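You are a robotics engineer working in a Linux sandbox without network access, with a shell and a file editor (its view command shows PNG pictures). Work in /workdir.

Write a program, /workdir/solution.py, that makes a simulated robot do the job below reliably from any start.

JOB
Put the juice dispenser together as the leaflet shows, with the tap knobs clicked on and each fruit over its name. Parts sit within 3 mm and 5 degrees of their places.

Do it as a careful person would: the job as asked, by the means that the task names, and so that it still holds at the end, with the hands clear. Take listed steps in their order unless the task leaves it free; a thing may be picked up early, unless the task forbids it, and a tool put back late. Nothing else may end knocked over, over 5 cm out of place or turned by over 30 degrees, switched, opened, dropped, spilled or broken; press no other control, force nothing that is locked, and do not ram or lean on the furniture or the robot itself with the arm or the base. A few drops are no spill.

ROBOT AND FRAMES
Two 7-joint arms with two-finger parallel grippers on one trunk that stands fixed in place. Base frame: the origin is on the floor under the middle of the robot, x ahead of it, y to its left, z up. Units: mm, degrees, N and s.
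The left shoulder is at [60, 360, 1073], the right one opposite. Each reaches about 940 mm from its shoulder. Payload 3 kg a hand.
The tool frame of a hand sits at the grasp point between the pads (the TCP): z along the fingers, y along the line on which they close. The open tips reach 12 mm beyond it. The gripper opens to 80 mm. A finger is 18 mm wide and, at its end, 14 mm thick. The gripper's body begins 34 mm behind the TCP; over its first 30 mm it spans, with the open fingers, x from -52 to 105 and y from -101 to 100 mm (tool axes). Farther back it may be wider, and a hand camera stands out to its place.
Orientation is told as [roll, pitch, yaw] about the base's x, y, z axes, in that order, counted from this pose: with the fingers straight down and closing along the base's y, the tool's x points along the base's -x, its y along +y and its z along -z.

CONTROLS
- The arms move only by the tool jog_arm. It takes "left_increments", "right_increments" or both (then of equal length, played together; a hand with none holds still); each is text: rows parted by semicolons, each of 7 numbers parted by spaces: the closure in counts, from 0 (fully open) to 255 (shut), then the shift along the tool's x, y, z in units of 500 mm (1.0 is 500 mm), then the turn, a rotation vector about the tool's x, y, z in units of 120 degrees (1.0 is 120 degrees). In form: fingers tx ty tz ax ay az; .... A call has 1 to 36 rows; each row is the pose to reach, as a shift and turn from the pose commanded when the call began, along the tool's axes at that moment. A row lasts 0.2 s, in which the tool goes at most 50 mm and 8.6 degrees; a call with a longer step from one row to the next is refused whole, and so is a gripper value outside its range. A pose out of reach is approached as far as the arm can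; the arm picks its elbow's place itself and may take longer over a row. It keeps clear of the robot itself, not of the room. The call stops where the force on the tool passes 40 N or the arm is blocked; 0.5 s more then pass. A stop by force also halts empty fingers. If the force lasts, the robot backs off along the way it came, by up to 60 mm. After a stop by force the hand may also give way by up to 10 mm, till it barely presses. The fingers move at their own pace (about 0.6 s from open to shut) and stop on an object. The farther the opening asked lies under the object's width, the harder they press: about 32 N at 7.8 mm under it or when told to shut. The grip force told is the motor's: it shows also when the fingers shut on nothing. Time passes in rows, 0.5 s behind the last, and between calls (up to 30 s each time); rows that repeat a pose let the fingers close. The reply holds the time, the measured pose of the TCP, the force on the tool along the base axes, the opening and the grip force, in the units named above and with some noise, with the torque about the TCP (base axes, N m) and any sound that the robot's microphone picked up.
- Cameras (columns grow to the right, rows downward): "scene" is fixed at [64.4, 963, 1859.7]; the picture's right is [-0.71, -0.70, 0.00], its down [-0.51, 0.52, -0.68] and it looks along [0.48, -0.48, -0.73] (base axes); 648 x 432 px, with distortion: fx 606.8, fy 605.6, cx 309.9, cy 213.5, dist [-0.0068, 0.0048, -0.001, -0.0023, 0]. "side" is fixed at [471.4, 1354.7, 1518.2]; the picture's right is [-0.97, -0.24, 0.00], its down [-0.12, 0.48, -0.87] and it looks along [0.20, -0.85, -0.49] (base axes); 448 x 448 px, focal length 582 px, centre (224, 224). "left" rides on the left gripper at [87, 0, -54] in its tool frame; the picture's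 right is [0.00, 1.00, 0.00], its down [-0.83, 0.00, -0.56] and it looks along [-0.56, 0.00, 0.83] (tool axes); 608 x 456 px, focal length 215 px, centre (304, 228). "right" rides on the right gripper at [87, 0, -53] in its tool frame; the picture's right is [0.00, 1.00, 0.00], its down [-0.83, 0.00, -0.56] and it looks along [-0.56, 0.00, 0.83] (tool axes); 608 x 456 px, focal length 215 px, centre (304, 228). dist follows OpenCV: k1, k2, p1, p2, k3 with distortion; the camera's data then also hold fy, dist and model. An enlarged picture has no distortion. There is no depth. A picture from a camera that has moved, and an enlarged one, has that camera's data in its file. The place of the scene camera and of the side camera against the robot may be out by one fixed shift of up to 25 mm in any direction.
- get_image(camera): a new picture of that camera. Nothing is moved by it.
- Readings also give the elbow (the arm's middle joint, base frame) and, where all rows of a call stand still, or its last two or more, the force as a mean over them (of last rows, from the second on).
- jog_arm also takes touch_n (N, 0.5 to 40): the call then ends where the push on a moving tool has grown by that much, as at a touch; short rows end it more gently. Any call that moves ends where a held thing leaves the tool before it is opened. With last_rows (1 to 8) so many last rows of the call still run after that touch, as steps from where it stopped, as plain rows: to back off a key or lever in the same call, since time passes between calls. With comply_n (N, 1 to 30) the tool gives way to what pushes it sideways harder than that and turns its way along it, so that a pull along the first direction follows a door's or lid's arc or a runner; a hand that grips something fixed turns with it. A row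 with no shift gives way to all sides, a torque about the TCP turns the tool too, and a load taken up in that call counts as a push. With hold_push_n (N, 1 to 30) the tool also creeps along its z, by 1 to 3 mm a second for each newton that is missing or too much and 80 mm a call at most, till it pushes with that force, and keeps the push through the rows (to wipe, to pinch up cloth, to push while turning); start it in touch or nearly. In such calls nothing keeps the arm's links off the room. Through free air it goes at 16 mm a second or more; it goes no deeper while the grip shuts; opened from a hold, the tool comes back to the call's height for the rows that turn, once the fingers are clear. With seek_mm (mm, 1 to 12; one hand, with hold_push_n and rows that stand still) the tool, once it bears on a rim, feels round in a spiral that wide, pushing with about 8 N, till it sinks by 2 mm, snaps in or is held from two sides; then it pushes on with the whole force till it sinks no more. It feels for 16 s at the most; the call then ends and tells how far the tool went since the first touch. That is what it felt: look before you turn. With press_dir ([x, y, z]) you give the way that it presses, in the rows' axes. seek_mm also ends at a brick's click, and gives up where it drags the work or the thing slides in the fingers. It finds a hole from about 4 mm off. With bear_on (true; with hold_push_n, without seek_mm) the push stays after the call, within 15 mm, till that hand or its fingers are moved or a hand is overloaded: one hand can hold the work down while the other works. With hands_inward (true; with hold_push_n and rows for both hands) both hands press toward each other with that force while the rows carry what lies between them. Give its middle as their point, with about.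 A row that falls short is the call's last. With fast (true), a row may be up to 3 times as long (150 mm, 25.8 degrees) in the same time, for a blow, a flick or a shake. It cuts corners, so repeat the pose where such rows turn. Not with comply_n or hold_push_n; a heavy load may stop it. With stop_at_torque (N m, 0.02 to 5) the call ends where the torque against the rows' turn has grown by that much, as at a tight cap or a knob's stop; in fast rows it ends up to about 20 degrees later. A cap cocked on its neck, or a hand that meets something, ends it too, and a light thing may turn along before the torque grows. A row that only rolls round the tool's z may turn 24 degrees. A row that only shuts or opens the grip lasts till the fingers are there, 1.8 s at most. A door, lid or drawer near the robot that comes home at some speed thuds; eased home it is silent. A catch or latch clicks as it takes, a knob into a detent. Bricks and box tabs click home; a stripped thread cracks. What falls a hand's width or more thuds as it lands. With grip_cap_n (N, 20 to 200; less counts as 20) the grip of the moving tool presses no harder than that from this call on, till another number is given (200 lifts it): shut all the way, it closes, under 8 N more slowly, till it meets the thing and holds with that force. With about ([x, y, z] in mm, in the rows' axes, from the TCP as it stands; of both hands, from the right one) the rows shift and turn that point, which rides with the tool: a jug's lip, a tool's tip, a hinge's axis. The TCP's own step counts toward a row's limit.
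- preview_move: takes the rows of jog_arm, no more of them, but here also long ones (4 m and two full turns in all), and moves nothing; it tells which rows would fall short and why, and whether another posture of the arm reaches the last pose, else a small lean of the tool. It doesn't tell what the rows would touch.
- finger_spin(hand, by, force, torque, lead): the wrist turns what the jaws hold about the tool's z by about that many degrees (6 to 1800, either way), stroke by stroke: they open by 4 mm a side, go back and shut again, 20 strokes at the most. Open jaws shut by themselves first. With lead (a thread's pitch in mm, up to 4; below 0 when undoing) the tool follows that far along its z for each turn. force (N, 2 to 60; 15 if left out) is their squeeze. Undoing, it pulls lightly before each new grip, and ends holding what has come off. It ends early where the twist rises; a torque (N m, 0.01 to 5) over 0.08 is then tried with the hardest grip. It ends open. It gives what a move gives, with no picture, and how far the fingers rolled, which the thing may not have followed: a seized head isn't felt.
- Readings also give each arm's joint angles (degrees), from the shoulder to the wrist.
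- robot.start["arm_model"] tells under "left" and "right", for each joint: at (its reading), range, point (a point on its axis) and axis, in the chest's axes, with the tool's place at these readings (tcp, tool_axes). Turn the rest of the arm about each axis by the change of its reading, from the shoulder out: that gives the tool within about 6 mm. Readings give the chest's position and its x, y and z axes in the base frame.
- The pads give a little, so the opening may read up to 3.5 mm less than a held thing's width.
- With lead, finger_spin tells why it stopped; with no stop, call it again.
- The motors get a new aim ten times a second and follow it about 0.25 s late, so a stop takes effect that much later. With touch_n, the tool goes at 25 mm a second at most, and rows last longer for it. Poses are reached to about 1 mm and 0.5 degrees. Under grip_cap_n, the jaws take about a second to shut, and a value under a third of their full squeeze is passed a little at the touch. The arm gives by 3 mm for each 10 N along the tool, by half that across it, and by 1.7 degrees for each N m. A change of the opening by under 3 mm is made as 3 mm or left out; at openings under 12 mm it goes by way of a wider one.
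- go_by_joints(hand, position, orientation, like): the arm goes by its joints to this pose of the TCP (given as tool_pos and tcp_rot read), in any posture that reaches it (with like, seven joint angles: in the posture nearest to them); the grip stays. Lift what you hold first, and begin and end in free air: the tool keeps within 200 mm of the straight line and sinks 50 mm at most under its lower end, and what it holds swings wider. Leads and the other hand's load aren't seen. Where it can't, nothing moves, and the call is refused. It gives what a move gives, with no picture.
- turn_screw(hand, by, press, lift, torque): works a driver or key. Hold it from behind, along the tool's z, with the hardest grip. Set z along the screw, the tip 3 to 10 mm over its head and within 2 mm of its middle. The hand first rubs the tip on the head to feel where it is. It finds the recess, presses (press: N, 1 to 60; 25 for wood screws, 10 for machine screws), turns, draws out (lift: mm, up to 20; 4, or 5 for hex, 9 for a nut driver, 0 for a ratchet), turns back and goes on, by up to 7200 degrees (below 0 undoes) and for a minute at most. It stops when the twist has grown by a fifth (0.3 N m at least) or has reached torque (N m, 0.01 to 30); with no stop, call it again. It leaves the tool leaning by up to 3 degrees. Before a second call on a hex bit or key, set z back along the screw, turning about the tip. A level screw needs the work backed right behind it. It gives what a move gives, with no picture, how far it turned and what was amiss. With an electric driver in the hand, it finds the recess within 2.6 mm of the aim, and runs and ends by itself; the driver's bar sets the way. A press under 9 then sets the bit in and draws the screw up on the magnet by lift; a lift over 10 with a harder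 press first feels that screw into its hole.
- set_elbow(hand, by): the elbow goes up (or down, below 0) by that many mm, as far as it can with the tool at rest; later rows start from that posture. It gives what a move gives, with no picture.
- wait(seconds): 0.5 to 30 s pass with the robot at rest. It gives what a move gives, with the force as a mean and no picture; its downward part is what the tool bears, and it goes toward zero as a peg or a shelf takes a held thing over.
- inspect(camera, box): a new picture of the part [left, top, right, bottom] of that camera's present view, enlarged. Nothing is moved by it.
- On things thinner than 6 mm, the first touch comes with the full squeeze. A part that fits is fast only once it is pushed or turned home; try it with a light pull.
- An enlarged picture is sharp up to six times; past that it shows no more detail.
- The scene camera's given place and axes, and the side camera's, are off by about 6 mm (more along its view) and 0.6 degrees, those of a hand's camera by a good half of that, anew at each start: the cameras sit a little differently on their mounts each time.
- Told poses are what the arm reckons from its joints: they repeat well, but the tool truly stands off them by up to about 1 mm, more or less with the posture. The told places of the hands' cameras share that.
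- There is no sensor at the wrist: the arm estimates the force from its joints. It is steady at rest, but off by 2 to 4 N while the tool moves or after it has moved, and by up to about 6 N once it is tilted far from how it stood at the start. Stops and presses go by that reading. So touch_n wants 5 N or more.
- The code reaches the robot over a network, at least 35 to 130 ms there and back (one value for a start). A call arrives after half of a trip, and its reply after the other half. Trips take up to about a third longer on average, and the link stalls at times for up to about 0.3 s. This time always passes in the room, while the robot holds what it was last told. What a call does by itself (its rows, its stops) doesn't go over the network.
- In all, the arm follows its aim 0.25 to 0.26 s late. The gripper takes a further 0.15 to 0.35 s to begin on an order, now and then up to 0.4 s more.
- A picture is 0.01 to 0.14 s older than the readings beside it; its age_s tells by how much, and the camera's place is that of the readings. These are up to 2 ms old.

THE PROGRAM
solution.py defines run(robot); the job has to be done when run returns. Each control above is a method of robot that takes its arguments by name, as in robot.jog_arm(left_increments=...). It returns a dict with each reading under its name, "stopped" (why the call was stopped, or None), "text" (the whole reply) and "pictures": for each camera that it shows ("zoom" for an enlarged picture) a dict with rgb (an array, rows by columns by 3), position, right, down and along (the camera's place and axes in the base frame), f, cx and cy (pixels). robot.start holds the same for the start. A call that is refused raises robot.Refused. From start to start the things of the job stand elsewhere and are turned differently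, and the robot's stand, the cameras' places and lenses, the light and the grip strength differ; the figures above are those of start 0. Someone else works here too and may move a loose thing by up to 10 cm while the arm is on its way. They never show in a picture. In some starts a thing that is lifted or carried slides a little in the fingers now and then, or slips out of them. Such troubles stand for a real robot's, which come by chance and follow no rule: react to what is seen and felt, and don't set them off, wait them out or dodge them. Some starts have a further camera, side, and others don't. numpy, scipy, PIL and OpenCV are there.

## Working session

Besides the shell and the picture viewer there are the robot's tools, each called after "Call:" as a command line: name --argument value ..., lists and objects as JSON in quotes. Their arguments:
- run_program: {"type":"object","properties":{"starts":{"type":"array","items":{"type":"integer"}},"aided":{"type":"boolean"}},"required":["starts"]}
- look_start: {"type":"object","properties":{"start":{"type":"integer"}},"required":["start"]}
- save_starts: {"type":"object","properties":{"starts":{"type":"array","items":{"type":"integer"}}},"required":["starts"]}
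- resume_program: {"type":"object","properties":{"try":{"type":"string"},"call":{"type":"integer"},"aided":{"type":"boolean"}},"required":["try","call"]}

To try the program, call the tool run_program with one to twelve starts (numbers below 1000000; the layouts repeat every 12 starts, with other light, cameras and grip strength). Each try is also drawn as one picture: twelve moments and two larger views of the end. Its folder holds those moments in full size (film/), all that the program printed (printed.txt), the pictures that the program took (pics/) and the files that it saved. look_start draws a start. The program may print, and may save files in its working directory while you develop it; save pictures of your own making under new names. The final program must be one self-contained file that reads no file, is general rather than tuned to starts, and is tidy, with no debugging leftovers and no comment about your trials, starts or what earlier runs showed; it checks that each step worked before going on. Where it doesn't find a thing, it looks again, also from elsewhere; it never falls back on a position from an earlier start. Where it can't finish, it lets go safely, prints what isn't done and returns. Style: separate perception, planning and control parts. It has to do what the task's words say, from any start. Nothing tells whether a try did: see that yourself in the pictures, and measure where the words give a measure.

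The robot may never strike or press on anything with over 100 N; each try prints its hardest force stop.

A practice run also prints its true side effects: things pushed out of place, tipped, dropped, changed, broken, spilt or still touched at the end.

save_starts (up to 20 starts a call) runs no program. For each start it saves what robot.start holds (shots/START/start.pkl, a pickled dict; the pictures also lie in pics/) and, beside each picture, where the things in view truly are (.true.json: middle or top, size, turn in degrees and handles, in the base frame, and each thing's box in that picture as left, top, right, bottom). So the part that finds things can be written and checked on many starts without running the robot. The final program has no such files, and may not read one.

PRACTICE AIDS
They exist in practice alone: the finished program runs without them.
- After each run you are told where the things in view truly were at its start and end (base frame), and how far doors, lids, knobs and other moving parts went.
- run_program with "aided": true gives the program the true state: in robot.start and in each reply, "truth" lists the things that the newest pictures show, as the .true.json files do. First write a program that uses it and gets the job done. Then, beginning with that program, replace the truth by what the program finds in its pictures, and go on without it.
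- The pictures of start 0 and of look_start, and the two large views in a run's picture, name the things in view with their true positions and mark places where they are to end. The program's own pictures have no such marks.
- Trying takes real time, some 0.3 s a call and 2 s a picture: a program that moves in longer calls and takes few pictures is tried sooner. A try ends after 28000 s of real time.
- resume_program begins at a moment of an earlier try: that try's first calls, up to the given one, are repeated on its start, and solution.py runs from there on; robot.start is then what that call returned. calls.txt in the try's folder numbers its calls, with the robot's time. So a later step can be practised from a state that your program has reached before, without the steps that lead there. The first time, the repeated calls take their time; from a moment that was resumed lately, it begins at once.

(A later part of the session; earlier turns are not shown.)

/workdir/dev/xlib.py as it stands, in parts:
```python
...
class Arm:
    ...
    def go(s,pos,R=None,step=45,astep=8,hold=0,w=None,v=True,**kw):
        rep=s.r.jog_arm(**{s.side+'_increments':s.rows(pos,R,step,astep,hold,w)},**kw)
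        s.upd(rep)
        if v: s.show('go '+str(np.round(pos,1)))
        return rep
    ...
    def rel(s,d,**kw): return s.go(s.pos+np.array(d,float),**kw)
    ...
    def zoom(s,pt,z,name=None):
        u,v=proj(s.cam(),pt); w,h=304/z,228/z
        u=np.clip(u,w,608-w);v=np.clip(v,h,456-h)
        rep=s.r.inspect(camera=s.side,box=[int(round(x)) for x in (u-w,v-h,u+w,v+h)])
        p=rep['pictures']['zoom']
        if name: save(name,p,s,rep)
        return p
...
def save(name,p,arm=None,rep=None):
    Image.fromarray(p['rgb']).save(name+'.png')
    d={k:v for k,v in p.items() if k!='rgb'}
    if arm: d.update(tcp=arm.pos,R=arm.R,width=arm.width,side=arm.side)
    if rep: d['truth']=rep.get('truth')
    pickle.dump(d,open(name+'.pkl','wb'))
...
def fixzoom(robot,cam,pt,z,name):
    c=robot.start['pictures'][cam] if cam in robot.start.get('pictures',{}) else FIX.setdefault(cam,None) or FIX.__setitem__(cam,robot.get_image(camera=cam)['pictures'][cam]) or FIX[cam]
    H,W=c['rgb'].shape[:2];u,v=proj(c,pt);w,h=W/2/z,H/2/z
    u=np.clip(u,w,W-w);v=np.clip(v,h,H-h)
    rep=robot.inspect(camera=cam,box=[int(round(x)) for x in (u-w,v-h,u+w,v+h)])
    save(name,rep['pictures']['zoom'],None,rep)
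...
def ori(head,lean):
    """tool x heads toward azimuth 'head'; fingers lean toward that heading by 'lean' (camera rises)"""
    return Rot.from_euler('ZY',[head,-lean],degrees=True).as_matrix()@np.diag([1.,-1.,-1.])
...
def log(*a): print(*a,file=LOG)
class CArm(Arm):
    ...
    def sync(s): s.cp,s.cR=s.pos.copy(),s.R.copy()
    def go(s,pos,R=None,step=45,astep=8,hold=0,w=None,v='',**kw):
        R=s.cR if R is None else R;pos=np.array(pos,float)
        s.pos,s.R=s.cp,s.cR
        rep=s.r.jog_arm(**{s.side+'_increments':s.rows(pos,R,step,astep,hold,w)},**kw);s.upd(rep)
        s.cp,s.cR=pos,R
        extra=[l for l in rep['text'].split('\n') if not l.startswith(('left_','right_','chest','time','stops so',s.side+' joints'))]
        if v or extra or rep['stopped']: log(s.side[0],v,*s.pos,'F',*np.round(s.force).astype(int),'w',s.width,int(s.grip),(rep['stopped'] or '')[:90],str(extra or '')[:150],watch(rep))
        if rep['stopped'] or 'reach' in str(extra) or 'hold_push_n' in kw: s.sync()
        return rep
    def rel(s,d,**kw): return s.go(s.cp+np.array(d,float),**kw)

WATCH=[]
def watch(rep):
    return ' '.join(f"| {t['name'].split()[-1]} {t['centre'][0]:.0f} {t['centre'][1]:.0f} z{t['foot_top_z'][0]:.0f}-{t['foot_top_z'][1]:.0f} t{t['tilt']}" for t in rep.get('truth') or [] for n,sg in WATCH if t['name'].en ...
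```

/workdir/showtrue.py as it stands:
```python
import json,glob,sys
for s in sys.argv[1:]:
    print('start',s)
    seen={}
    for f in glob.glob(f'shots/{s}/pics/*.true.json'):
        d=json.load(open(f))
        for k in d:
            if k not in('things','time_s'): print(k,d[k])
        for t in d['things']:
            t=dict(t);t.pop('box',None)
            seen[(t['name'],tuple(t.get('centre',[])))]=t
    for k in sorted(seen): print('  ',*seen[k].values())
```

View /tmp/m.png

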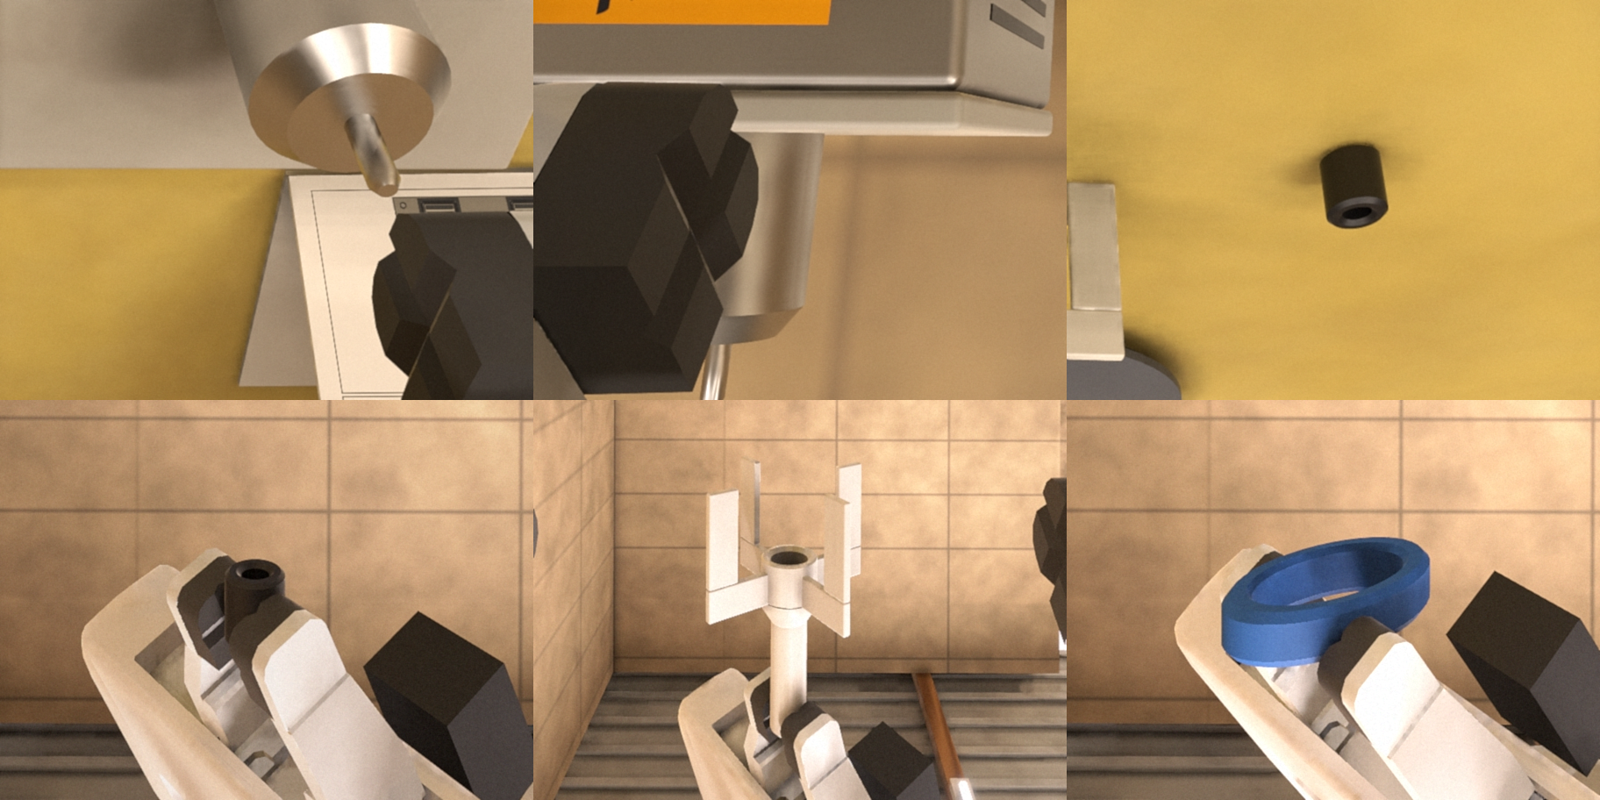

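```bash
cd /workdir; python3 showtrue.py 1 | grep -E "seal|bearing|stirring"; python3 - <<'EOF'
s=open('dev/xlib.py').read()
s=s.replace("""('left_','right_','chest','time',s.side+' joints'))]""","""('left_','right_','chest','time','stops so',s.side+' joints'))]""")
s=s.replace("""log(s.side[0],v,'t',s.t,s.pos,'err',np.round(s.pos-pos,1),np.round(Rot.from_matrix(s.R@R.T).as_rotvec(degrees=True),1),'F',s.force,'w',s.width,'g',s.grip,rep['stopped'] or '',extra or '')""",
"""log(s.side[0],v,*s.pos,'F',*np.round(s.force).astype(int),'w',s.width,int(s.grip),(rep['stopped'] or '')[:90],str(extra or '')[:150],watch(rep))""")
s+='''
WATCH=[]
def watch(rep):
    return ' '.join(f"| {t['name'].split()[-1]} {t['centre'][0]:.0f} {t['centre'][1]:.0f} z{t['foot_top_z'][0]:.0f}-{t['foot_top_z'][1]:.0f} t{t['tilt']}" for t in rep.get('truth') or [] for n,sg in WATCH if t['name'].endswith(n) and t['centre'][1]*sg>0)
'''
open('dev/xlib.py','w').write(s)
EOF
cat > dev/e7.py <<'EOF'
def run(robot):
    arms={1:CArm(robot,'left'),-1:CArm(robot,'right')}
    for sg,L in arms.items():
        L.go([520,sg*340,1130],ori(sg*90,0));L.go([560,sg*360,1080],ori(0,25))
    for sg,L in arms.items():
        T={t['name']:t for t in robot.start['truth'] if t['centre'][1]*sg>0}
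        P=lambda n:T[n]['centre'][:2]
        def exact(p,R=None,**kw):
            Rr=L.cR if R is None else R;L.go(p,Rr,hold=2,**kw);L.sync();L.go(p,Rr,hold=1,v='exact')
        def push(zend,fmax=28):
            while L.cp[2]>zend:
                L.rel([0,0,-4],step=2,hold=2,v=f'push {L.cp[2]-4:.0f}')
                if L.force[2]>fmax or L.rep['stopped']: break
        xy=P('bowl seal');g=np.array([775,sg*72,0.]);WATCH[:]=[('seal',sg)]
        L.go([*xy,980]);exact([*xy,800],w=66);L.go([*xy,755],step=12,hold=2);L.go(L.cp,w=49,hold=4,v='grip')
        L.rel([0,0,30],step=10);L.go([*xy,1000]);L.go(g+[0,0,1000],ori(-sg*20,25));exact(g+[0,0,960],step=15);L.zoom(L.pos,2,f'seal_above{sg}')
        L.go(g+[0,0,931],step=4,hold=2,v='on cone')
        if sg>0:
            L.go(L.cp,w=0,hold=4,v='shut');push(900)
        else: push(920)
        L.zoom(L.pos,2,f'seal_in{sg}')
        L.go(g+[0,0,L.pos[2]]);L.go(L.cp,w=66,hold=4,v='open');L.go(g+[0,0,955],step=10)
        exact(g+[0,0,950],ori(-sg*20,42),w=43);L.go(g+[0,0,925 if sg>0 else 940],step=4,v='near');push(875)
        L.zoom(L.pos,2,f'seal_down{sg}');L.go(g+[0,0,960],step=10,v='up');L.go(g+[0,0,1000]);L.sync()
        xy=P('paddle bearing');WATCH[:]=[('bearing',sg)]
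        if xy[0]>670: L.go([560,sg*360,1080],ori(0,25));continue
        L.go([*xy,1000],ori(0,30));exact([*xy,800],w=30);L.go([*xy,756],step=12,hold=2);L.go(L.cp,w=0,hold=4,v='grip')
        L.go([*xy,1000]);L.go(g+[0,0,1000],ori(-sg*20,30));exact(g+[0,0,958],step=15);L.zoom(L.pos,2,f'bearing{sg}');push(915)
        L.go(g+[0,0,L.pos[2]]);L.go(L.cp,w=30,hold=4,v='open');L.go(g+[0,0,1000],step=15,v='up');L.go([560,sg*360,1080],ori(0,25))
EOF
cat dev/xlib.py dev/e7.py > solution.py
```

```text
   bowl seal [595.0, 380.0, 746.0] [55.0, 55.0, 12.0] -91.0 0 [740.0, 752.0]
   bowl seal [652.0, -393.0, 746.0] [55.0, 55.0, 12.0] -106.0 0 [740.0, 752.0]
   paddle bearing [594.0, -412.0, 748.0] [13.0, 13.0, 16.0] -89.0 0 [740.0, 756.0]
   paddle bearing [666.0, 347.0, 748.0] [13.0, 13.0, 16.0] -111.0 0 [740.0, 756.0]
   stirring paddle [729.0, 399.0, 790.0] [72.0, 72.0, 100.0] -85.0 0 [740.0, 840.0]
   stirring paddle [783.0, -391.0, 790.0] [72.0, 72.0, 100.0] -70.0 0 [740.0, 840.0]
```

Call:
run_program --starts '[2,1]' --aided true

```text
start 2: the program ran to its end; ended at 196 s after 130 calls; force stops 0; side effects: none; picture: runs/009_start2/film.png
truly, at the start (base frame, mm): drip pan middle [626.0, 209.0, 751.0], turned -59.0 degrees; drip grid middle [606.0, 297.0, 754.0], turned -89.0 degrees; bowl seal middle [592.0, 389.0, 746.0], turned -78.0 degrees; paddle bearing middle [658.0, 463.0, 748.0], turned -78.0 degrees; dispenser bowl middle [826.0, 240.0, 802.0], turned -90.0 degrees; stirring paddle middle [702.0, 396.0, 790.0], turned -93.0 degrees; bowl lid middle [848.0, 424.0, 756.0], turned -101.0 degrees; tap piston middle [713.0, 305.0, 769.0], turned -90.0 degrees; mango topper middle [757.0, -305.0, 787.0], turned -90.0 degrees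; drip pan middle [630.0, -202.0, 751.0], turned -92.0 degrees; drip grid middle [629.0, -284.0, 754.0], turned -74.0 degrees; bowl seal middle [638.0, -380.0, 746.0], turned -99.0 degrees; paddle bearing middle [571.0, -360.0, 748.0], turned -121.0 degrees; dispenser bowl middle [826.0, -240.0, 802.0], turned -90.0 degrees; stirring paddle middle [733.0, -419.0, 790.0], turned -99.0 degrees; bowl lid middle [891.0, -397.0, 756.0], turned -103.0 degrees
truly, at the end (base frame, mm): drip pan middle [626.0, 209.0, 751.0], turned -59.0 degrees; drip grid middle [606.0, 297.0, 754.0], turned -89.0 degrees; bowl seal middle [774.0, 72.0, 876.0], turned -100.0 degrees; paddle bearing middle [775.0, 72.0, 928.0], turned -99.0 degrees; dispenser bowl middle [826.0, 240.0, 802.0], turned -90.0 degrees; stirring paddle middle [702.0, 396.0, 790.0], turned -93.0 degrees; bowl lid middle [848.0, 424.0, 756.0], turned -101.0 degrees; tap piston middle [713.0, 305.0, 769.0], turned -90.0 degrees; mango topper middle [757.0, -305.0, 787.0], turned -90.0 degrees; drip pan middle [630.0, -202.0, 751.0], turned -92.0 degrees; drip grid middle [629.0, -284.0, 754.0], turned -74.0 degrees; bowl seal middle [775.0, -72.0, 910.0], turned -79.0 degrees; paddle bearing middle [775.0, -72.0, 928.0], turned -102.0 degrees; dispenser bowl middle [826.0, -240.0, 802.0], turned -90.0 degrees; stirring paddle middle [733.0, -419.0, 790.0], turned -99.0 degrees; bowl lid middle [891.0, -397.0, 756.0], turned -103.0 degrees

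start 1: the program ran to its end; ended at 185 s after 125 calls; force stops 0; side effects: none; picture: runs/009_start1/film.png
truly, at the start (base frame, mm): drip pan middle [635.0, 198.0, 751.0], turned -77.0 degrees; drip grid middle [619.0, 294.0, 754.0], turned -95.0 degrees; bowl seal middle [595.0, 380.0, 746.0], turned -91.0 degrees; paddle bearing middle [666.0, 347.0, 748.0], turned -111.0 degrees; dispenser bowl middle [826.0, 240.0, 802.0], turned -90.0 degrees; stirring paddle middle [729.0, 399.0, 790.0], turned -85.0 degrees; bowl lid middle [855.0, 407.0, 756.0], turned -89.0 degrees; tap piston middle [713.0, 305.0, 769.0], turned -90.0 degrees; mango topper middle [757.0, -305.0, 787.0], turned -90.0 degrees; drip pan middle [626.0, -194.0, 751.0], turned -113.0 degrees; drip grid middle [634.0, -292.0, 754.0], turned -78.0 degrees; bowl seal middle [652.0, -393.0, 746.0], turned -106.0 degrees; paddle bearing middle [594.0, -412.0, 748.0], turned -89.0 degrees; dispenser bowl middle [826.0, -240.0, 802.0], turned -90.0 degrees; stirring paddle middle [783.0, -391.0, 790.0], turned -70.0 degrees; bowl lid middle [927.0, -396.0, 756.0], turned -86.0 degrees
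truly, at the end (base frame, mm): drip pan middle [635.0, 198.0, 751.0], turned -77.0 degrees; drip grid middle [617.0, 288.0, 754.0], turned -99.0 degrees; bowl seal middle [775.0, 72.0, 887.0], turned -110.0 degrees; paddle bearing middle [775.0, 71.0, 928.0], turned -131.0 degrees; dispenser bowl middle [826.0, 240.0, 802.0], turned -90.0 degrees; stirring paddle middle [729.0, 399.0, 790.0], turned -85.0 degrees; bowl lid middle [855.0, 407.0, 756.0], turned -89.0 degrees; tap piston middle [713.0, 305.0, 769.0], turned -90.0 degrees; mango topper middle [757.0, -305.0, 787.0], turned -90.0 degrees; drip pan middle [626.0, -194.0, 751.0], turned -113.0 degrees; drip grid middle [634.0, -292.0, 754.0], turned -78.0 degrees; bowl seal middle [775.0, -72.0, 911.0], turned -85.0 degrees; paddle bearing middle [775.0, -72.0, 928.0], turned -69.0 degrees; dispenser bowl middle [826.0, -240.0, 802.0], turned -90.0 degrees; stirring paddle middle [783.0, -391.0, 790.0], turned -70.0 degrees; bowl lid middle [927.0, -396.0, 756.0], turned -86.0 degrees
```

```bash
cd /workdir; cat runs/009_start2/log.txt; grep -E "push" runs/009_start1/log.txt | cut -d' ' -f1,3,6,10,18,19 | tr '\n' ';'
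```

```text
l exact 591.7 389.1 799.9 F 0 1 1 w 66.0 0   | seal 592 389 z740-752 t0
l grip 591.7 388.7 755.3 F 1 1 3 w 49.3 1   | seal 592 389 z740-752 t0
l exact 775.0 71.9 960.7 F 0 0 0 w 49.3 1   | seal 775 72 z945-958 t0
l on cone 774.6 71.7 931.2 F 1 0 0 w 55.1 22   | seal 775 72 z916-928 t0
l shut 774.6 71.7 931.2 F 1 1 0 w 55.1 32   | seal 775 72 z916-928 t0
l push 927 774.5 71.7 927.9 F 0 1 2 w 55.1 32   | seal 775 72 z912-925 t0
l push 923 774.7 71.8 925.2 F 0 0 5 w 55.1 31   | seal 775 72 z909-922 t0
l push 919 774.5 71.8 922.7 F 0 2 7 w 55.1 32   | seal 775 72 z907-919 t0
l push 915 774.9 71.6 919.2 F -1 2 8 w 55.1 32   | seal 775 72 z903-916 t0
l push 911 774.8 71.6 915.1 F 1 1 7 w 55.1 32   | seal 775 72 z900-912 t0
l push 907 774.7 71.7 911.3 F 0 0 7 w 55.1 32   | seal 775 72 z896-908 t0
l push 903 774.6 71.9 907.5 F 0 1 7 w 55.1 32   | seal 775 72 z892-904 t0
l push 899 774.8 71.8 903.7 F 1 0 7 w 55.1 32   | seal 775 72 z888-901 t0
l open 774.7 72.0 904.4 F 0 0 0 w 66.0 0   | seal 775 72 z888-901 t0
l exact 775.4 71.8 949.9 F 0 0 1 w 43.2 0   | seal 775 72 z888-901 t0
l near 775.5 72.0 925.6 F 0 1 1 w 43.2 0   | seal 775 72 z888-901 t0
l push 921 775.3 72.0 920.7 F 0 0 2 w 43.2 0   | seal 775 72 z888-901 t0
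l push 917 775.5 72.0 916.8 F 1 0 2 w 43.2 0   | seal 775 72 z888-901 t0
l push 913 775.6 72.1 915.0 F 0 1 6 w 42.8 0   | seal 775 72 z888-900 t0
l push 909 776.1 71.9 913.3 F 1 0 6 w 43.2 0   | seal 775 72 z884-901 t4
l push 905 776.3 71.2 909.9 F 2 0 9 w 43.2 0   | seal 775 72 z880-899 t7
l push 901 776.7 71.1 908.6 F 2 0 12 w 43.2 0   | seal 775 72 z879-898 t7
l push 897 776.0 71.9 902.0 F 2 0 8 w 43.5 0   | seal 775 72 z872-890 t6
l push 893 775.9 71.6 897.5 F 2 1 9 w 43.2 0   | seal 775 72 z870-885 t3
l push 889 775.5 71.6 896.8 F 1 2 13 w 43.2 0   | seal 774 72 z870-882 t0
l push 885 775.4 71.7 896.8 F -1 2 19 w 43.2 0   | seal 774 72 z870-882 t0
l push 881 775.4 71.7 896.7 F -3 3 25 w 43.2 0   | seal 774 72 z870-882 t0
l push 877 775.3 71.7 896.7 F -4 4 31 w 43.2 0   | seal 774 72 z870-882 t0
l up 775.6 72.3 958.8 F 1 2 1 w 43.2 0   | seal 774 72 z870-882 t0
l exact 658.4 463.2 800.3 F 1 2 0 w 30.3 0   | bearing 658 463 z740-756 t0
l grip 658.5 463.1 756.1 F 0 1 1 w 12.9 33   | bearing 658 463 z740-756 t0
l exact 775.0 72.1 957.6 F 2 1 1 w 12.9 33   | bearing 775 72 z941-957 t0
l push 954 775.1 72.0 954.2 F 2 1 2 w 12.9 32   | bearing 775 72 z938-954 t0
l push 950 775.3 72.0 949.5 F 0 0 2 w 12.9 32   | bearing 775 72 z933-949 t0
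l push 946 775.6 71.9 948.1 F 0 1 6 w 12.9 32   | bearing 775 72 z932-948 t0
l push 942 775.5 71.7 947.0 F 0 1 10 w 12.9 32   | bearing 775 72 z931-947 t0
l push 938 775.6 71.7 945.4 F -1 3 14 w 12.9 33   | bearing 775 72 z929-945 t0
l push 934 775.8 71.7 943.4 F 0 1 16 w 12.9 32   | bearing 775 72 z927-943 t0
l push 930 775.7 71.3 941.1 F 0 2 18 w 12.9 33   | bearing 775 72 z925-941 t1
l push 926 775.8 71.3 937.4 F 1 2 20 w 12.9 32   | bearing 775 72 z921-938 t0
l push 922 775.9 71.2 936.0 F 0 3 23 w 12.9 33   | bearing 775 72 z920-936 t0
l push 918 775.9 71.1 935.9 F -2 4 29 w 12.9 32   | bearing 775 71 z920-936 t0
l open 775.0 71.6 935.4 F 0 2 1 w 29.9 0   | bearing 775 72 z920-936 t0
l up 775.0 72.3 998.9 F 1 2 -1 w 29.9 0   | bearing 775 72 z920-936 t0
r exact 638.0 -379.8 800.1 F 0 0 0 w 66.0 0   | seal 638 -380 z740-752 t0
r grip 637.8 -379.9 754.9 F 0 -1 -1 w 49.6 1   | seal 638 -380 z740-752 t0
r exact 775.1 -72.7 960.2 F 0 0 -1 w 49.3 1   | seal 775 -73 z944-956 t0
r on cone 775.5 -72.4 931.3 F -1 0 0 w 55.1 20   | seal 775 -72 z915-927 t0
r push 927 775.3 -72.5 929.0 F 0 0 3 w 55.1 20   | seal 775 -72 z912-925 t0
r push 923 775.5 -72.4 927.4 F -2 -1 7 w 55.1 20   | seal 775 -72 z911-923 t0
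r push 919 775.7 -72.0 925.5 F 0 0 9 w 55.1 20   | seal 775 -72 z909-921 t0
r open 775.7 -72.0 925.5 F -1 0 0 w 66.0 0   | seal 775 -72 z909-921 t0
r exact 775.3 -72.0 950.4 F -1 -1 -2 w 43.2 0   | seal 775 -72 z909-921 t0
r near 775.1 -72.1 940.7 F -1 -1 0 w 43.2 0   | seal 775 -72 z909-921 t0
r push 936 775.2 -72.2 936.7 F 0 0 0 w 43.2 0   | seal 775 -72 z909-921 t0
r push 932 775.3 -72.1 935.9 F -1 0 6 w 43.2 0   | seal 775 -72 z909-921 t0
r push 928 775.2 -72.2 935.9 F -2 -1 11 w 43.2 0   | seal 775 -72 z909-921 t0
r push 924 776.8 -71.7 933.0 F 0 0 11 w 43.2 0   | seal 776 -72 z903-922 t7
r push 920 777.2 -70.9 930.8 F 2 0 13 w 43.2 0   | seal 776 -72 z899-923 t12
r push 916 777.5 -70.4 930.2 F 3 0 18 w 43.2 0   | seal 776 -72 z898-923 t12
r push 912 777.9 -70.4 929.9 F 4 0 23 w 43.2 0   | seal 776 -72 z898-922 t12
r push 908 778.2 -69.5 929.3 F 4 0 27 w 43.2 0   | seal 776 -72 z898-922 t12
r push 904 779.1 -69.5 929.0 F 5 1 32 w 43.2 0   | seal 775 -72 z898-922 t12
r up 774.7 -72.2 959.9 F 0 -1 -2 w 43.2 0   | seal 775 -72 z898-922 t11
r exact 571.4 -360.3 800.2 F 0 -2 -2 w 30.3 0   | bearing 571 -360 z740-756 t0
r grip 570.8 -360.4 756.2 F 0 -1 -1 w 12.9 33   | bearing 571 -360 z740-756 t0
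r exact 775.5 -71.8 958.1 F 0 -1 -1 w 12.9 32   | bearing 775 -72 z942-958 t0
r push 954 775.5 -71.9 953.7 F -1 -1 0 w 12.9 32   | bearing 775 -72 z938-954 t0
r push 950 775.3 -71.8 950.1 F -1 0 0 w 12.9 33   | bearing 775 -72 z934-950 t0
r push 946 775.5 -71.9 949.2 F -1 -1 4 w 12.9 33   | bearing 775 -72 z933-949 t0
r push 942 775.9 -72.2 946.9 F -2 -1 7 w 12.9 33   | bearing 775 -72 z931-947 t0
r push 938 775.6 -72.2 945.2 F -4 -2 10 w 12.9 33   | bearing 775 -72 z929-945 t0
r push 934 775.5 -72.2 945.0 F -5 -2 15 w 12.9 33   | bearing 775 -72 z929-945 t0
r push 930 775.6 -72.4 943.5 F -6 -3 19 w 12.9 32   | bearing 775 -72 z927-943 t1
r push 926 775.7 -72.2 940.4 F -7 -3 20 w 12.9 33   | bearing 775 -72 z924-941 t1
r push 922 775.6 -72.5 936.9 F -6 -2 20 w 12.9 33   | bearing 775 -72 z921-937 t1
r push 918 775.6 -72.1 936.2 F -7 -4 25 w 12.9 32   | bearing 775 -72 z920-936 t0
r push 914 775.7 -72.1 936.1 F -9 -4 31 w 12.9 33   | bearing 775 -72 z920-936 t0
r open 775.4 -71.6 935.9 F -1 -1 0 w 29.9 0   | bearing 775 -72 z920-936 t0
r up 775.5 -71.8 999.9 F 0 -1 -1 w 29.9 0   | bearing 775 -72 z920-936 t0
l 927 927.7 3 775 72;l 923 925.3 6 775 72;l 919 922.4 9 775 71;l 915 919.3 10 775 71;l 911 914.8 10 775 72;l 907 911.3 10 775 71;l 903 907.1 10 775 71;l 899 902.8 10 775 71;l 921 921.1 2 775 72;l 917 917.3 4 775 72;l 913 914.6 6 775 72;l 909 913.7 9 775 71;l 905 912.0 13 775 72;l 901 911.7 17 775 72;l 897 910.6 21 775 72;l 893 909.5 25 775 72;l 889 908.2 30 775 72;l 954 953.9 3 774 72;l 950 950.2 2 774 72;l 946 948.6 6 775 72;l 942 947.6 10 775 72;l 938 945.4 13 775 72;l 934 943.7 17 775 72;l 930 942.5 21 775 72;l 926 937.9 20 775 72;l 922 936.5 24 775 71;l 918 936.2 30 775 71;r 927 928.4 4 775 -72;r 923 926.7 8 775 -72;r 919 924.8 10 775 -72;r 936 935.8 2 775 -72;r 932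 935.4 7 775 -72;r 928 934.4 10 775 -72;r 924 931.8 11 775 -72;r 920 931.7 16 775 -72;r 916 931.4 21 775 -72;r 912 931.0 27 775 -72;r 908 930.7 31 775 -72;r 954 954.4 0 775 -72;r 950 950.1 1 775 -72;r 946 949.3 7 775 -72;r 942 946.7 8 775 -72;r 938 945.3 13 775 -72;r 934 943.6 15 775 -72;r 930 943.3 20 775 -72;r 926 939.5 21 775 -72;r 922 936.1 24 775 -72;r 918 936.1 31 775 -72;
```

```bash
cd /workdir; cat > dev/e8.py <<'EOF'
def run(robot):
    arms={1:CArm(robot,'left'),-1:CArm(robot,'right')}
    def exact(p,R=None,**kw):
        Rr=L.cR if R is None else R;L.go(p,Rr,hold=2,**kw);L.sync();L.go(p,Rr,hold=1,v='exact')
    def push(zend,fmax=28):
        while L.cp[2]>zend:
            L.rel([0,0,-4],step=2,hold=2,v=f'push {L.cp[2]-4:.0f}')
            if L.force[2]>fmax or L.rep['stopped']: break
    L=arms[-1];WATCH[:]=[('seal',-1)];g=np.array([775,-72,0.])-3*np.array([np.cos(.35),np.sin(.35),0])
    L.go([700,-72,1000],ori(20,48),w=68);exact(g+[0,0,960]);L.zoom(L.pos,2,'seal_above');L.go(g+[0,0,920],step=8,hold=2);L.go(L.cp,w=0,hold=4,v='shut');push(865)
    L.go(g+[0,0,L.pos[2]]);L.go(L.cp,w=68,hold=4,v='open');L.go(g+[0,0,1000],step=15);L.go([500,-360,1100],ori(0,25))
    L=arms[1]
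    jobs=[('bowl',(850,240+58),0,120,0,20,24,(775,72+58,870),0,20),
      ('paddle',(702,396),0,97,-3,15,30,(775,72,890),0,24),
      ('piston',(713,305),2,50,0,35,34,(680,72,880),0,38),
      ('knob',(708.75,203.4),0,22,90,-13,40,(680,72,924),165,16)]
    for nm,xy,z0,gz,hd,lean,w,goal,hd2,depth in jobs:
        WATCH[:]=[(nm,1)] if nm!='knob' else [('piston',1)]
        if nm in('piston','knob'): WATCH.append(('bowl',1))
        L.go([*xy,1040.],ori(hd,lean))
        exact([*xy,740+z0+gz+50],w=w)
        L.go([*xy,740+z0+gz],step=12,hold=2)
        L.go(L.cp,w=0,hold=4,v='grip')
        L.rel([0,0,40],step=10);L.go([*xy,1110 if nm=='paddle' else 1080],v='up');L.zoom(L.pos,2.5,nm+'_held')
        g=np.array(goal,float)+[0,0,gz]
        L.go([g[0],g[1],L.cp[2]],ori(hd2,lean))
        if nm=='bowl': exact(g+[0,0,70])
        exact(g+[0,0,depth+4],step=15,w=0);L.zoom(L.pos,1.5,nm+'_above')
        push(g[2]-25)
        L.zoom(L.pos,1.5,nm+'_in')
        L.go([g[0],g[1],L.pos[2]],hold=1)
        if nm=='knob': L.rel([0,0,3],hold=2,v='pull');L.rel([0,0,3],hold=2,v='pull');L.rel([0,0,-6],hold=2,v='back')
        L.go(L.cp,w=w,hold=4,v='open')
        L.go(L.cp+[0,0,30],step=10);L.zoom(goal,2,nm+'_done')
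        L.go([g[0]-20,g[1],1090],hold=2,v='away');L.sync();fixzoom(robot,'scene',[740,72,940],5,nm+'_scene')
    L.go([600,250,1100])
EOF
cat dev/xlib.py dev/e8.py > solution.py
```

```text
(no output)
```

Call:
resume_program --try "009_start2" --call 130 --aided true

```text
start 2: the program ran to its end; ended at 394 s after 147 calls; force stops 0; side effects: none; picture: runs/010_start2/film.png
truly, at the start (base frame, mm): drip pan middle [626.0, 209.0, 751.0], turned -59.0 degrees; drip grid middle [606.0, 297.0, 754.0], turned -89.0 degrees; bowl seal middle [592.0, 389.0, 746.0], turned -78.0 degrees; paddle bearing middle [658.0, 463.0, 748.0], turned -78.0 degrees; dispenser bowl middle [826.0, 240.0, 802.0], turned -90.0 degrees; stirring paddle middle [702.0, 396.0, 790.0], turned -93.0 degrees; bowl lid middle [848.0, 424.0, 756.0], turned -101.0 degrees; tap piston middle [713.0, 305.0, 769.0], turned -90.0 degrees; mango topper middle [757.0, -305.0, 787.0], turned -90.0 degrees; drip pan middle [630.0, -202.0, 751.0], turned -92.0 degrees; drip grid middle [629.0, -284.0, 754.0], turned -74.0 degrees; bowl seal middle [638.0, -380.0, 746.0], turned -99.0 degrees; paddle bearing middle [571.0, -360.0, 748.0], turned -121.0 degrees; dispenser bowl middle [826.0, -240.0, 802.0], turned -90.0 degrees; stirring paddle middle [733.0, -419.0, 790.0], turned -99.0 degrees; bowl lid middle [891.0, -397.0, 756.0], turned -103.0 degrees
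truly, at the end (base frame, mm): drip pan middle [625.0, 209.0, 751.0], turned -59.0 degrees; drip grid middle [606.0, 297.0, 754.0], turned -89.0 degrees; bowl seal middle [775.0, 72.0, 876.0], turned -100.0 degrees; paddle bearing middle [775.0, 71.0, 928.0], turned -99.0 degrees; dispenser bowl middle [751.0, 72.0, 932.0], turned -90.0 degrees; stirring paddle middle [775.0, 72.0, 939.0], turned -90.0 degrees; bowl lid middle [848.0, 424.0, 756.0], turned -101.0 degrees; tap piston middle [681.0, 73.0, 908.0], turned -90.0 degrees; mango topper middle [757.0, -305.0, 787.0], turned -90.0 degrees; drip pan middle [630.0, -202.0, 751.0], turned -92.0 degrees; drip grid middle [629.0, -284.0, 754.0], turned -74.0 degrees; bowl seal middle [775.0, -72.0, 909.0], turned -79.0 degrees; paddle bearing middle [775.0, -72.0, 928.0], turned -102.0 degrees; dispenser bowl middle [826.0, -240.0, 802.0], turned -90.0 degrees; stirring paddle middle [733.0, -419.0, 790.0], turned -99.0 degrees; bowl lid middle [891.0, -397.0, 756.0], turned -103.0 degrees
```

```bash
cd /workdir; cat runs/010*/log.txt
```

```text
r exact 771.7 -72.9 960.0 F -1 -1 -1 w 68.0 0   | seal 775 -72 z898-922 t11
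r shut 771.9 -73.5 920.0 F -1 -2 -2 w 54.7 33   | seal 775 -72 z898-922 t11
r push 916 771.9 -73.5 920.0 F -2 -3 4 w 54.7 33   | seal 775 -72 z898-921 t11
r push 912 771.8 -73.5 919.9 F -3 -3 10 w 54.7 32   | seal 775 -72 z898-921 t11
r push 908 771.8 -73.5 919.8 F -4 -4 16 w 54.7 33   | seal 775 -72 z898-921 t11
r push 904 771.7 -73.8 919.8 F -6 -5 22 w 54.7 32   | seal 775 -72 z898-921 t11
r push 900 771.7 -73.9 919.6 F -7 -6 28 w 54.7 32   | seal 775 -72 z898-921 t11
r push 896 771.6 -73.9 919.2 F -9 -6 34 w 54.7 33   | seal 775 -72 z898-920 t11
r open 771.8 -73.8 919.2 F 0 -1 -2 w 67.7 0   | seal 775 -72 z898-920 t10
l exact 849.8 298.2 910.3 F 0 1 0 w 23.8 0   | bowl 826 240 z740-865 t0
l grip 850.3 298.2 860.4 F 0 0 1 w 2.7 33   | bowl 827 240 z740-865 t0
l up 849.9 297.4 1080.5 F 1 1 -1 w 2.7 33   | bowl 826 241 z956-1085 t2
l exact 774.5 129.5 1059.8 F 0 1 -1 w 2.7 33   | bowl 751 73 z936-1065 t2
l exact 775.0 130.0 1014.2 F 0 1 0 w 2.7 32   | bowl 752 73 z890-1019 t2
l push 1010 774.5 129.6 1010.3 F 0 1 -1 w 2.7 33   | bowl 752 73 z886-1015 t2
l push 1006 775.0 129.9 1006.4 F 1 1 -2 w 2.7 32   | bowl 752 73 z882-1011 t2
l push 1002 774.5 129.5 1002.2 F 1 1 -1 w 2.7 32   | bowl 752 72 z879-1007 t1
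l push 998 774.6 129.2 998.7 F 1 0 2 w 2.7 32   | bowl 751 71 z877-1003 t0
l push 994 774.5 129.5 993.7 F -1 0 0 w 2.7 33   | bowl 751 72 z872-999 t0
l push 990 774.2 129.6 991.0 F 0 1 2 w 2.7 33   | bowl 751 72 z870-996 t0
l push 986 774.0 129.8 990.5 F -1 2 8 w 2.7 33   | bowl 751 72 z870-995 t0
l push 982 774.0 129.8 990.5 F -2 2 13 w 2.7 33   | bowl 751 72 z870-995 t0
l push 978 774.1 129.7 990.4 F -4 4 19 w 2.7 33   | bowl 751 72 z870-995 t0
l push 974 774.1 129.7 990.3 F -6 5 25 w 2.7 33   | bowl 751 72 z870-995 t0
l push 970 774.1 129.7 990.3 F -7 6 31 w 2.7 32   | bowl 751 72 z870-995 t0
l open 774.6 129.5 989.9 F 0 0 1 w 23.8 0   | bowl 751 72 z870-995 t0
l away 754.3 130.6 1089.6 F 1 1 1 w 23.8 0   | bowl 751 72 z870-995 t0
l exact 702.0 395.3 886.9 F 2 1 0 w 29.9 0   | paddle 702 396 z740-840 t0
l grip 701.7 396.1 837.2 F 0 1 1 w 12.9 33   | paddle 702 396 z740-840 t0
l up 702.6 396.3 1110.4 F 0 0 1 w 12.9 33   | paddle 703 396 z1013-1113 t0
l exact 774.7 72.2 1015.2 F 1 1 0 w 12.9 32   | paddle 776 72 z918-1018 t0
l push 1011 774.7 71.9 1011.0 F 1 1 0 w 12.9 33   | paddle 776 72 z914-1014 t0
l push 1007 774.8 71.8 1007.2 F 1 1 1 w 12.9 33   | paddle 776 72 z910-1010 t0
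l push 1003 774.7 72.1 1003.2 F 0 1 2 w 12.9 32   | paddle 776 72 z906-1006 t0
l push 999 774.7 72.0 999.0 F 0 0 2 w 12.9 33   | paddle 776 72 z902-1002 t0
l push 995 774.9 71.8 995.4 F 0 1 0 w 12.9 33   | paddle 776 72 z898-999 t0
l push 991 774.9 72.0 991.6 F 1 1 1 w 12.9 33   | paddle 776 72 z894-995 t0
l push 987 775.0 72.0 987.5 F 2 1 1 w 12.9 32   | paddle 776 72 z890-991 t0
l push 983 775.2 72.0 986.2 F 0 1 6 w 12.9 32   | paddle 776 72 z889-989 t0
l push 979 775.3 71.9 986.2 F 0 2 12 w 12.9 33   | paddle 776 72 z889-989 t0
l push 975 775.6 71.8 986.2 F -2 3 17 w 12.9 33   | paddle 776 72 z889-989 t0
l push 971 776.0 71.7 986.3 F -3 4 22 w 12.9 33   | paddle 776 72 z889-990 t1
l push 967 776.0 71.7 986.3 F -2 4 28 w 12.9 33   | paddle 776 72 z889-990 t1
l push 963 777.0 71.2 984.4 F -2 4 31 w 12.9 32   | paddle 776 72 z888-990 t2
l open 775.5 71.5 984.1 F 1 1 1 w 29.9 0   | paddle 775 72 z889-989 t0
l away 754.5 71.6 1089.6 F 1 0 1 w 29.9 0   | paddle 775 72 z889-989 t0
l exact 713.0 305.5 842.6 F 1 1 1 w 34.0 0   | bowl 751 72 z870-995 t0 | piston 713 305 z742-797 t0
l grip 712.5 305.6 792.0 F 1 -1 3 w 20.7 33   | bowl 751 72 z870-995 t0 | piston 713 305 z742-797 t0
l up 713.2 304.6 1080.2 F 1 1 0 w 20.7 33   | bowl 751 72 z870-995 t0 | piston 714 305 z1030-1085 t0
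l exact 679.7 72.2 972.0 F 1 1 0 w 20.7 33   | bowl 751 72 z870-995 t0 | piston 680 72 z922-977 t0
l push 968 679.7 72.3 967.8 F 2 1 2 w 20.7 33   | bowl 751 72 z870-995 t0 | piston 680 72 z918-973 t1
l push 964 679.8 72.5 963.9 F 1 1 2 w 20.7 33   | bowl 751 72 z870-995 t0 | piston 680 72 z914-969 t1
l push 960 679.9 72.4 961.5 F 1 -1 4 w 20.7 32   | bowl 751 72 z870-995 t0 | piston 680 72 z911-967 t1
l push 956 679.7 72.4 958.2 F 1 1 6 w 20.7 33   | bowl 751 72 z870-995 t0 | piston 680 72 z908-963 t1
l push 952 679.4 71.8 956.0 F 0 3 9 w 20.7 33   | bowl 750 72 z870-997 t1 | piston 680 72 z906-961 t1
l push 948 679.6 71.6 952.2 F 0 1 10 w 20.7 32   | bowl 750 72 z870-996 t0 | piston 680 72 z902-957 t1
l push 944 680.1 71.6 947.5 F 0 2 10 w 20.7 32   | bowl 751 72 z870-996 t0 | piston 680 71 z897-953 t1
l push 940 679.5 71.5 944.1 F -1 2 9 w 20.7 33   | bowl 750 72 z870-997 t1 | piston 680 71 z894-949 t1
l push 936 680.0 71.5 940.8 F 0 2 10 w 20.7 33   | bowl 751 72 z870-995 t0 | piston 680 71 z890-946 t1
l push 932 679.6 71.4 937.3 F -1 1 9 w 20.7 33   | bowl 750 72 z870-996 t0 | piston 680 71 z887-943 t1
l push 928 680.0 71.2 932.8 F 0 2 10 w 20.7 33   | bowl 751 72 z870-996 t0 | piston 680 71 z883-938 t1
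l push 924 679.6 71.3 931.0 F -1 2 14 w 20.7 33   | bowl 750 72 z869-996 t1 | piston 680 71 z881-936 t1
l push 920 679.3 70.9 930.7 F -3 3 22 w 20.7 33   | bowl 750 72 z869-997 t1 | piston 680 71 z881-936 t0
l push 916 677.4 70.6 928.7 F -7 4 26 w 20.7 32   | bowl 747 72 z868-1002 t3 | piston 679 71 z879-935 t3
l push 912 676.7 70.6 928.1 F -11 5 33 w 20.7 33   | bowl 746 72 z867-1005 t5 | piston 678 71 z878-935 t5
l open 679.8 72.0 928.0 F 2 1 2 w 33.7 0   | bowl 751 72 z870-995 t0 | piston 681 72 z881-936 t0
l away 659.9 71.4 1090.1 F 1 0 1 w 33.7 0   | bowl 751 72 z870-995 t0 | piston 681 72 z881-936 t0
l exact 708.7 203.1 812.2 F 0 2 0 w 39.8 0   | bowl 751 72 z870-995 t0 | piston 681 72 z881-936 t0
l grip 708.3 203.6 762.1 F 1 0 1 w 26.9 32   | bowl 751 72 z870-995 t0 | piston 681 72 z881-936 t0
l up 709.1 203.3 1081.0 F 1 -1 -1 w 26.9 32   | bowl 751 72 z870-995 t0 | piston 681 72 z881-936 t0
l exact 680.0 72.2 966.1 F 0 1 1 w 26.9 32   | bowl 751 72 z870-995 t0 | piston 681 72 z881-936 t0
l push 962 680.5 72.2 961.9 F 0 1 2 w 26.9 33   | bowl 751 72 z870-995 t0 | piston 681 72 z881-936 t0
l push 958 680.3 72.0 957.8 F 1 0 1 w 26.9 33   | bowl 751 72 z870-995 t0 | piston 681 72 z881-936 t0
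l push 954 680.0 72.0 955.7 F -2 0 5 w 26.9 33   | bowl 751 72 z870-995 t0 | piston 681 72 z881-936 t0
l push 950 680.0 71.8 949.9 F 0 1 2 w 26.9 32   | bowl 751 72 z870-995 t0 | piston 681 72 z881-936 t0
l push 946 680.3 71.8 949.5 F -1 2 6 w 26.9 32   | bowl 751 72 z870-995 t0 | piston 681 72 z881-936 t0
l push 942 680.3 71.7 949.4 F -4 3 13 w 26.9 33   | bowl 751 72 z870-995 t0 | piston 681 72 z881-936 t0
l push 938 680.2 71.3 949.2 F -7 3 20 w 26.9 32   | bowl 751 72 z870-996 t0 | piston 681 72 z881-936 t0
l push 934 679.8 71.4 948.3 F -6 3 25 w 26.9 33  ['heard: snap'] | bowl 751 72 z870-996 t0 | piston 681 71 z881-936 t0
l push 930 679.9 71.2 948.2 F -8 3 30 w 26.9 33   | bowl 751 72 z869-996 t0 | piston 681 71 z881-936 t0
l pull 680.3 72.5 950.9 F 0 1 0 w 26.9 32   | bowl 751 72 z870-995 t0 | piston 681 73 z884-939 t1
l pull 680.3 72.7 954.3 F 0 0 0 w 26.9 33   | bowl 751 72 z870-995 t0 | piston 681 73 z887-942 t1
l back 680.2 72.6 948.4 F 0 1 1 w 26.9 33   | bowl 751 72 z870-995 t0 | piston 681 73 z881-936 t0
l open 680.2 72.6 948.4 F 0 1 0 w 39.8 0   | bowl 751 72 z870-995 t0 | piston 681 73 z881-936 t0
l away 659.7 71.6 1090.0 F 1 1 0 w 39.8 0   | bowl 751 72 z870-995 t0 | piston 681 73 z881-936 t0
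```

```bash
cd /workdir; python3 - <<'EOF'
import pickle,numpy as np
from PIL import Image
M=Image.new('RGB',(1600,900))
for s in range(12):
    d=pickle.load(open(f'shots/{s}/start.pkl','rb'))
    print(s,d['left_tool_pos'],d['right_tool_pos'],d['left_tcp_rot'],d['chest position'])
    M.paste(Image.fromarray(d['pictures']['left' if s%2 else 'right']['rgb']).resize((400,300)),(s%4*400,s//4*300))
M.save('/tmp/m.png')
print(d.keys())
for h in('left','right'):
    m=d['arm_model'][h];print(h,m if h=='left' else [j['range'] for j in m['joints']])
EOF
grep -h -A1 preview runs/00*/printed.txt | cut -c1-600 | head -8; grep -n preview dev/e*.py | head -3
```

```text
0 [616.0, 234.2, 1164.6] [491.9, -196.2, 1158.7] [0.0, 0.0, -0.1] [0.1, -0.1, 1073.0]
1 [539.2, 144.7, 1149.4] [582.4, -316.0, 1120.3] [0.0, 0.0, -0.1] [0.2, 0.1, 1072.9]
2 [606.3, 126.0, 1076.7] [526.8, -241.2, 1090.3] [0.0, 0.0, 0.0] [0.1, 0.1, 1073.1]
3 [529.9, 244.2, 1127.2] [524.3, -235.6, 1167.2] [0.0, 0.0, -0.1] [0.2, 0.1, 1073.0]
4 [647.2, 236.0, 1092.2] [494.8, -310.0, 1108.0] [0.0, 0.0, 0.0] [-0.1, -0.0, 1073.1]
5 [547.9, 285.6, 1130.1] [642.4, -199.7, 1101.9] [0.0, 0.0, 0.0] [0.0, 0.0, 1073.0]
6 [515.6, 216.1, 1073.9] [606.7, -283.5, 1146.8] [0.0, 0.0, -0.1] [0.0, 0.1, 1073.0]
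7 [460.0, 250.3, 1151.1] [521.6, -129.9, 1168.1] [0.0, 0.0, -0.1] [0.1, 0.2, 1072.8]
8 [621.7, 208.4, 1154.4] [596.6, -251.8, 1153.4] [0.0, 0.1, 0.0] [-0.0, 0.1, 1073.0]
9 [504.4, 236.2, 1150.4] [620.0, -202.4, 1133.8] [0.0, 0.0, 0.0] [0.1, -0.1, 1073.0]
10 [671.3, 137.8, 1101.4] [557.0, -309.6, 1145.0] [0.0, -0.1, 0.1] [-0.1, 0.0, 1073.1]
11 [569.7, 320.9, 1078.6] [527.7, -160.9, 1075.8] [0.0, -0.1, -0.1] [-0.0, 0.0, 1073.0]
dict_keys(['stopped', 'text', 'time', 'left_tool_pos', 'left_tcp_rot', 'left_ft_force', 'left_torque', 'left_width', 'left_grasp_force', 'left_joint angles', 'left_elbow', 'right_tool_pos', 'right_tcp_rot', 'right_ft_force', 'right_torque', 'right_width', 'right_grasp_force', 'right_joint angles', 'right_elbow', 'chest position', 'chest axes', 'pictures', 'arm_model'])
left {'at': [0.8, -6.54, 3.45, 125.07, 0.45, 61.38, 3.98], 'range': [[-164.0, 164.0], [-99.0, 99.0], [-164.0, 164.0], [6.0, 174.0], [-164.0, 164.0], [-33.0, 179.0], [-209.0, 119.0]], 'point': [[60.0, 360.0, 0.0], [60.0, 360.0, 0.0], [24.0, 360.5, 313.9], [105.7, 354.4, 323.3], [481.5, 327.3, 212.3], [481.5, 327.3, 212.3], [569.5, 321.2, 105.4]], 'axis': [[0.0, 0.0, -1.0], [0.014, 0.9999, 0.0], [0.1139, -0.0016, -0.9935], [0.0738, 0.9973, 0.0069], [-0.8763, 0.0616, 0.4778], [0.0701, 0.9975, 0.0], [-0.0014, 0.0001, 1.0]], 'slides': [False, False, False, False, False, False, False], 'tcp': [569.6, 321.2, 5.4], 'tool_axes': [[-1.0, 0.0007, -0.0014], [0.0007, 1.0, -0.0001], [0.0014, -0.0001, -1.0]]}Traceback (most recent call last):
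  File "<stdin>", line 11, in <module>
KeyError: 'joints'
```

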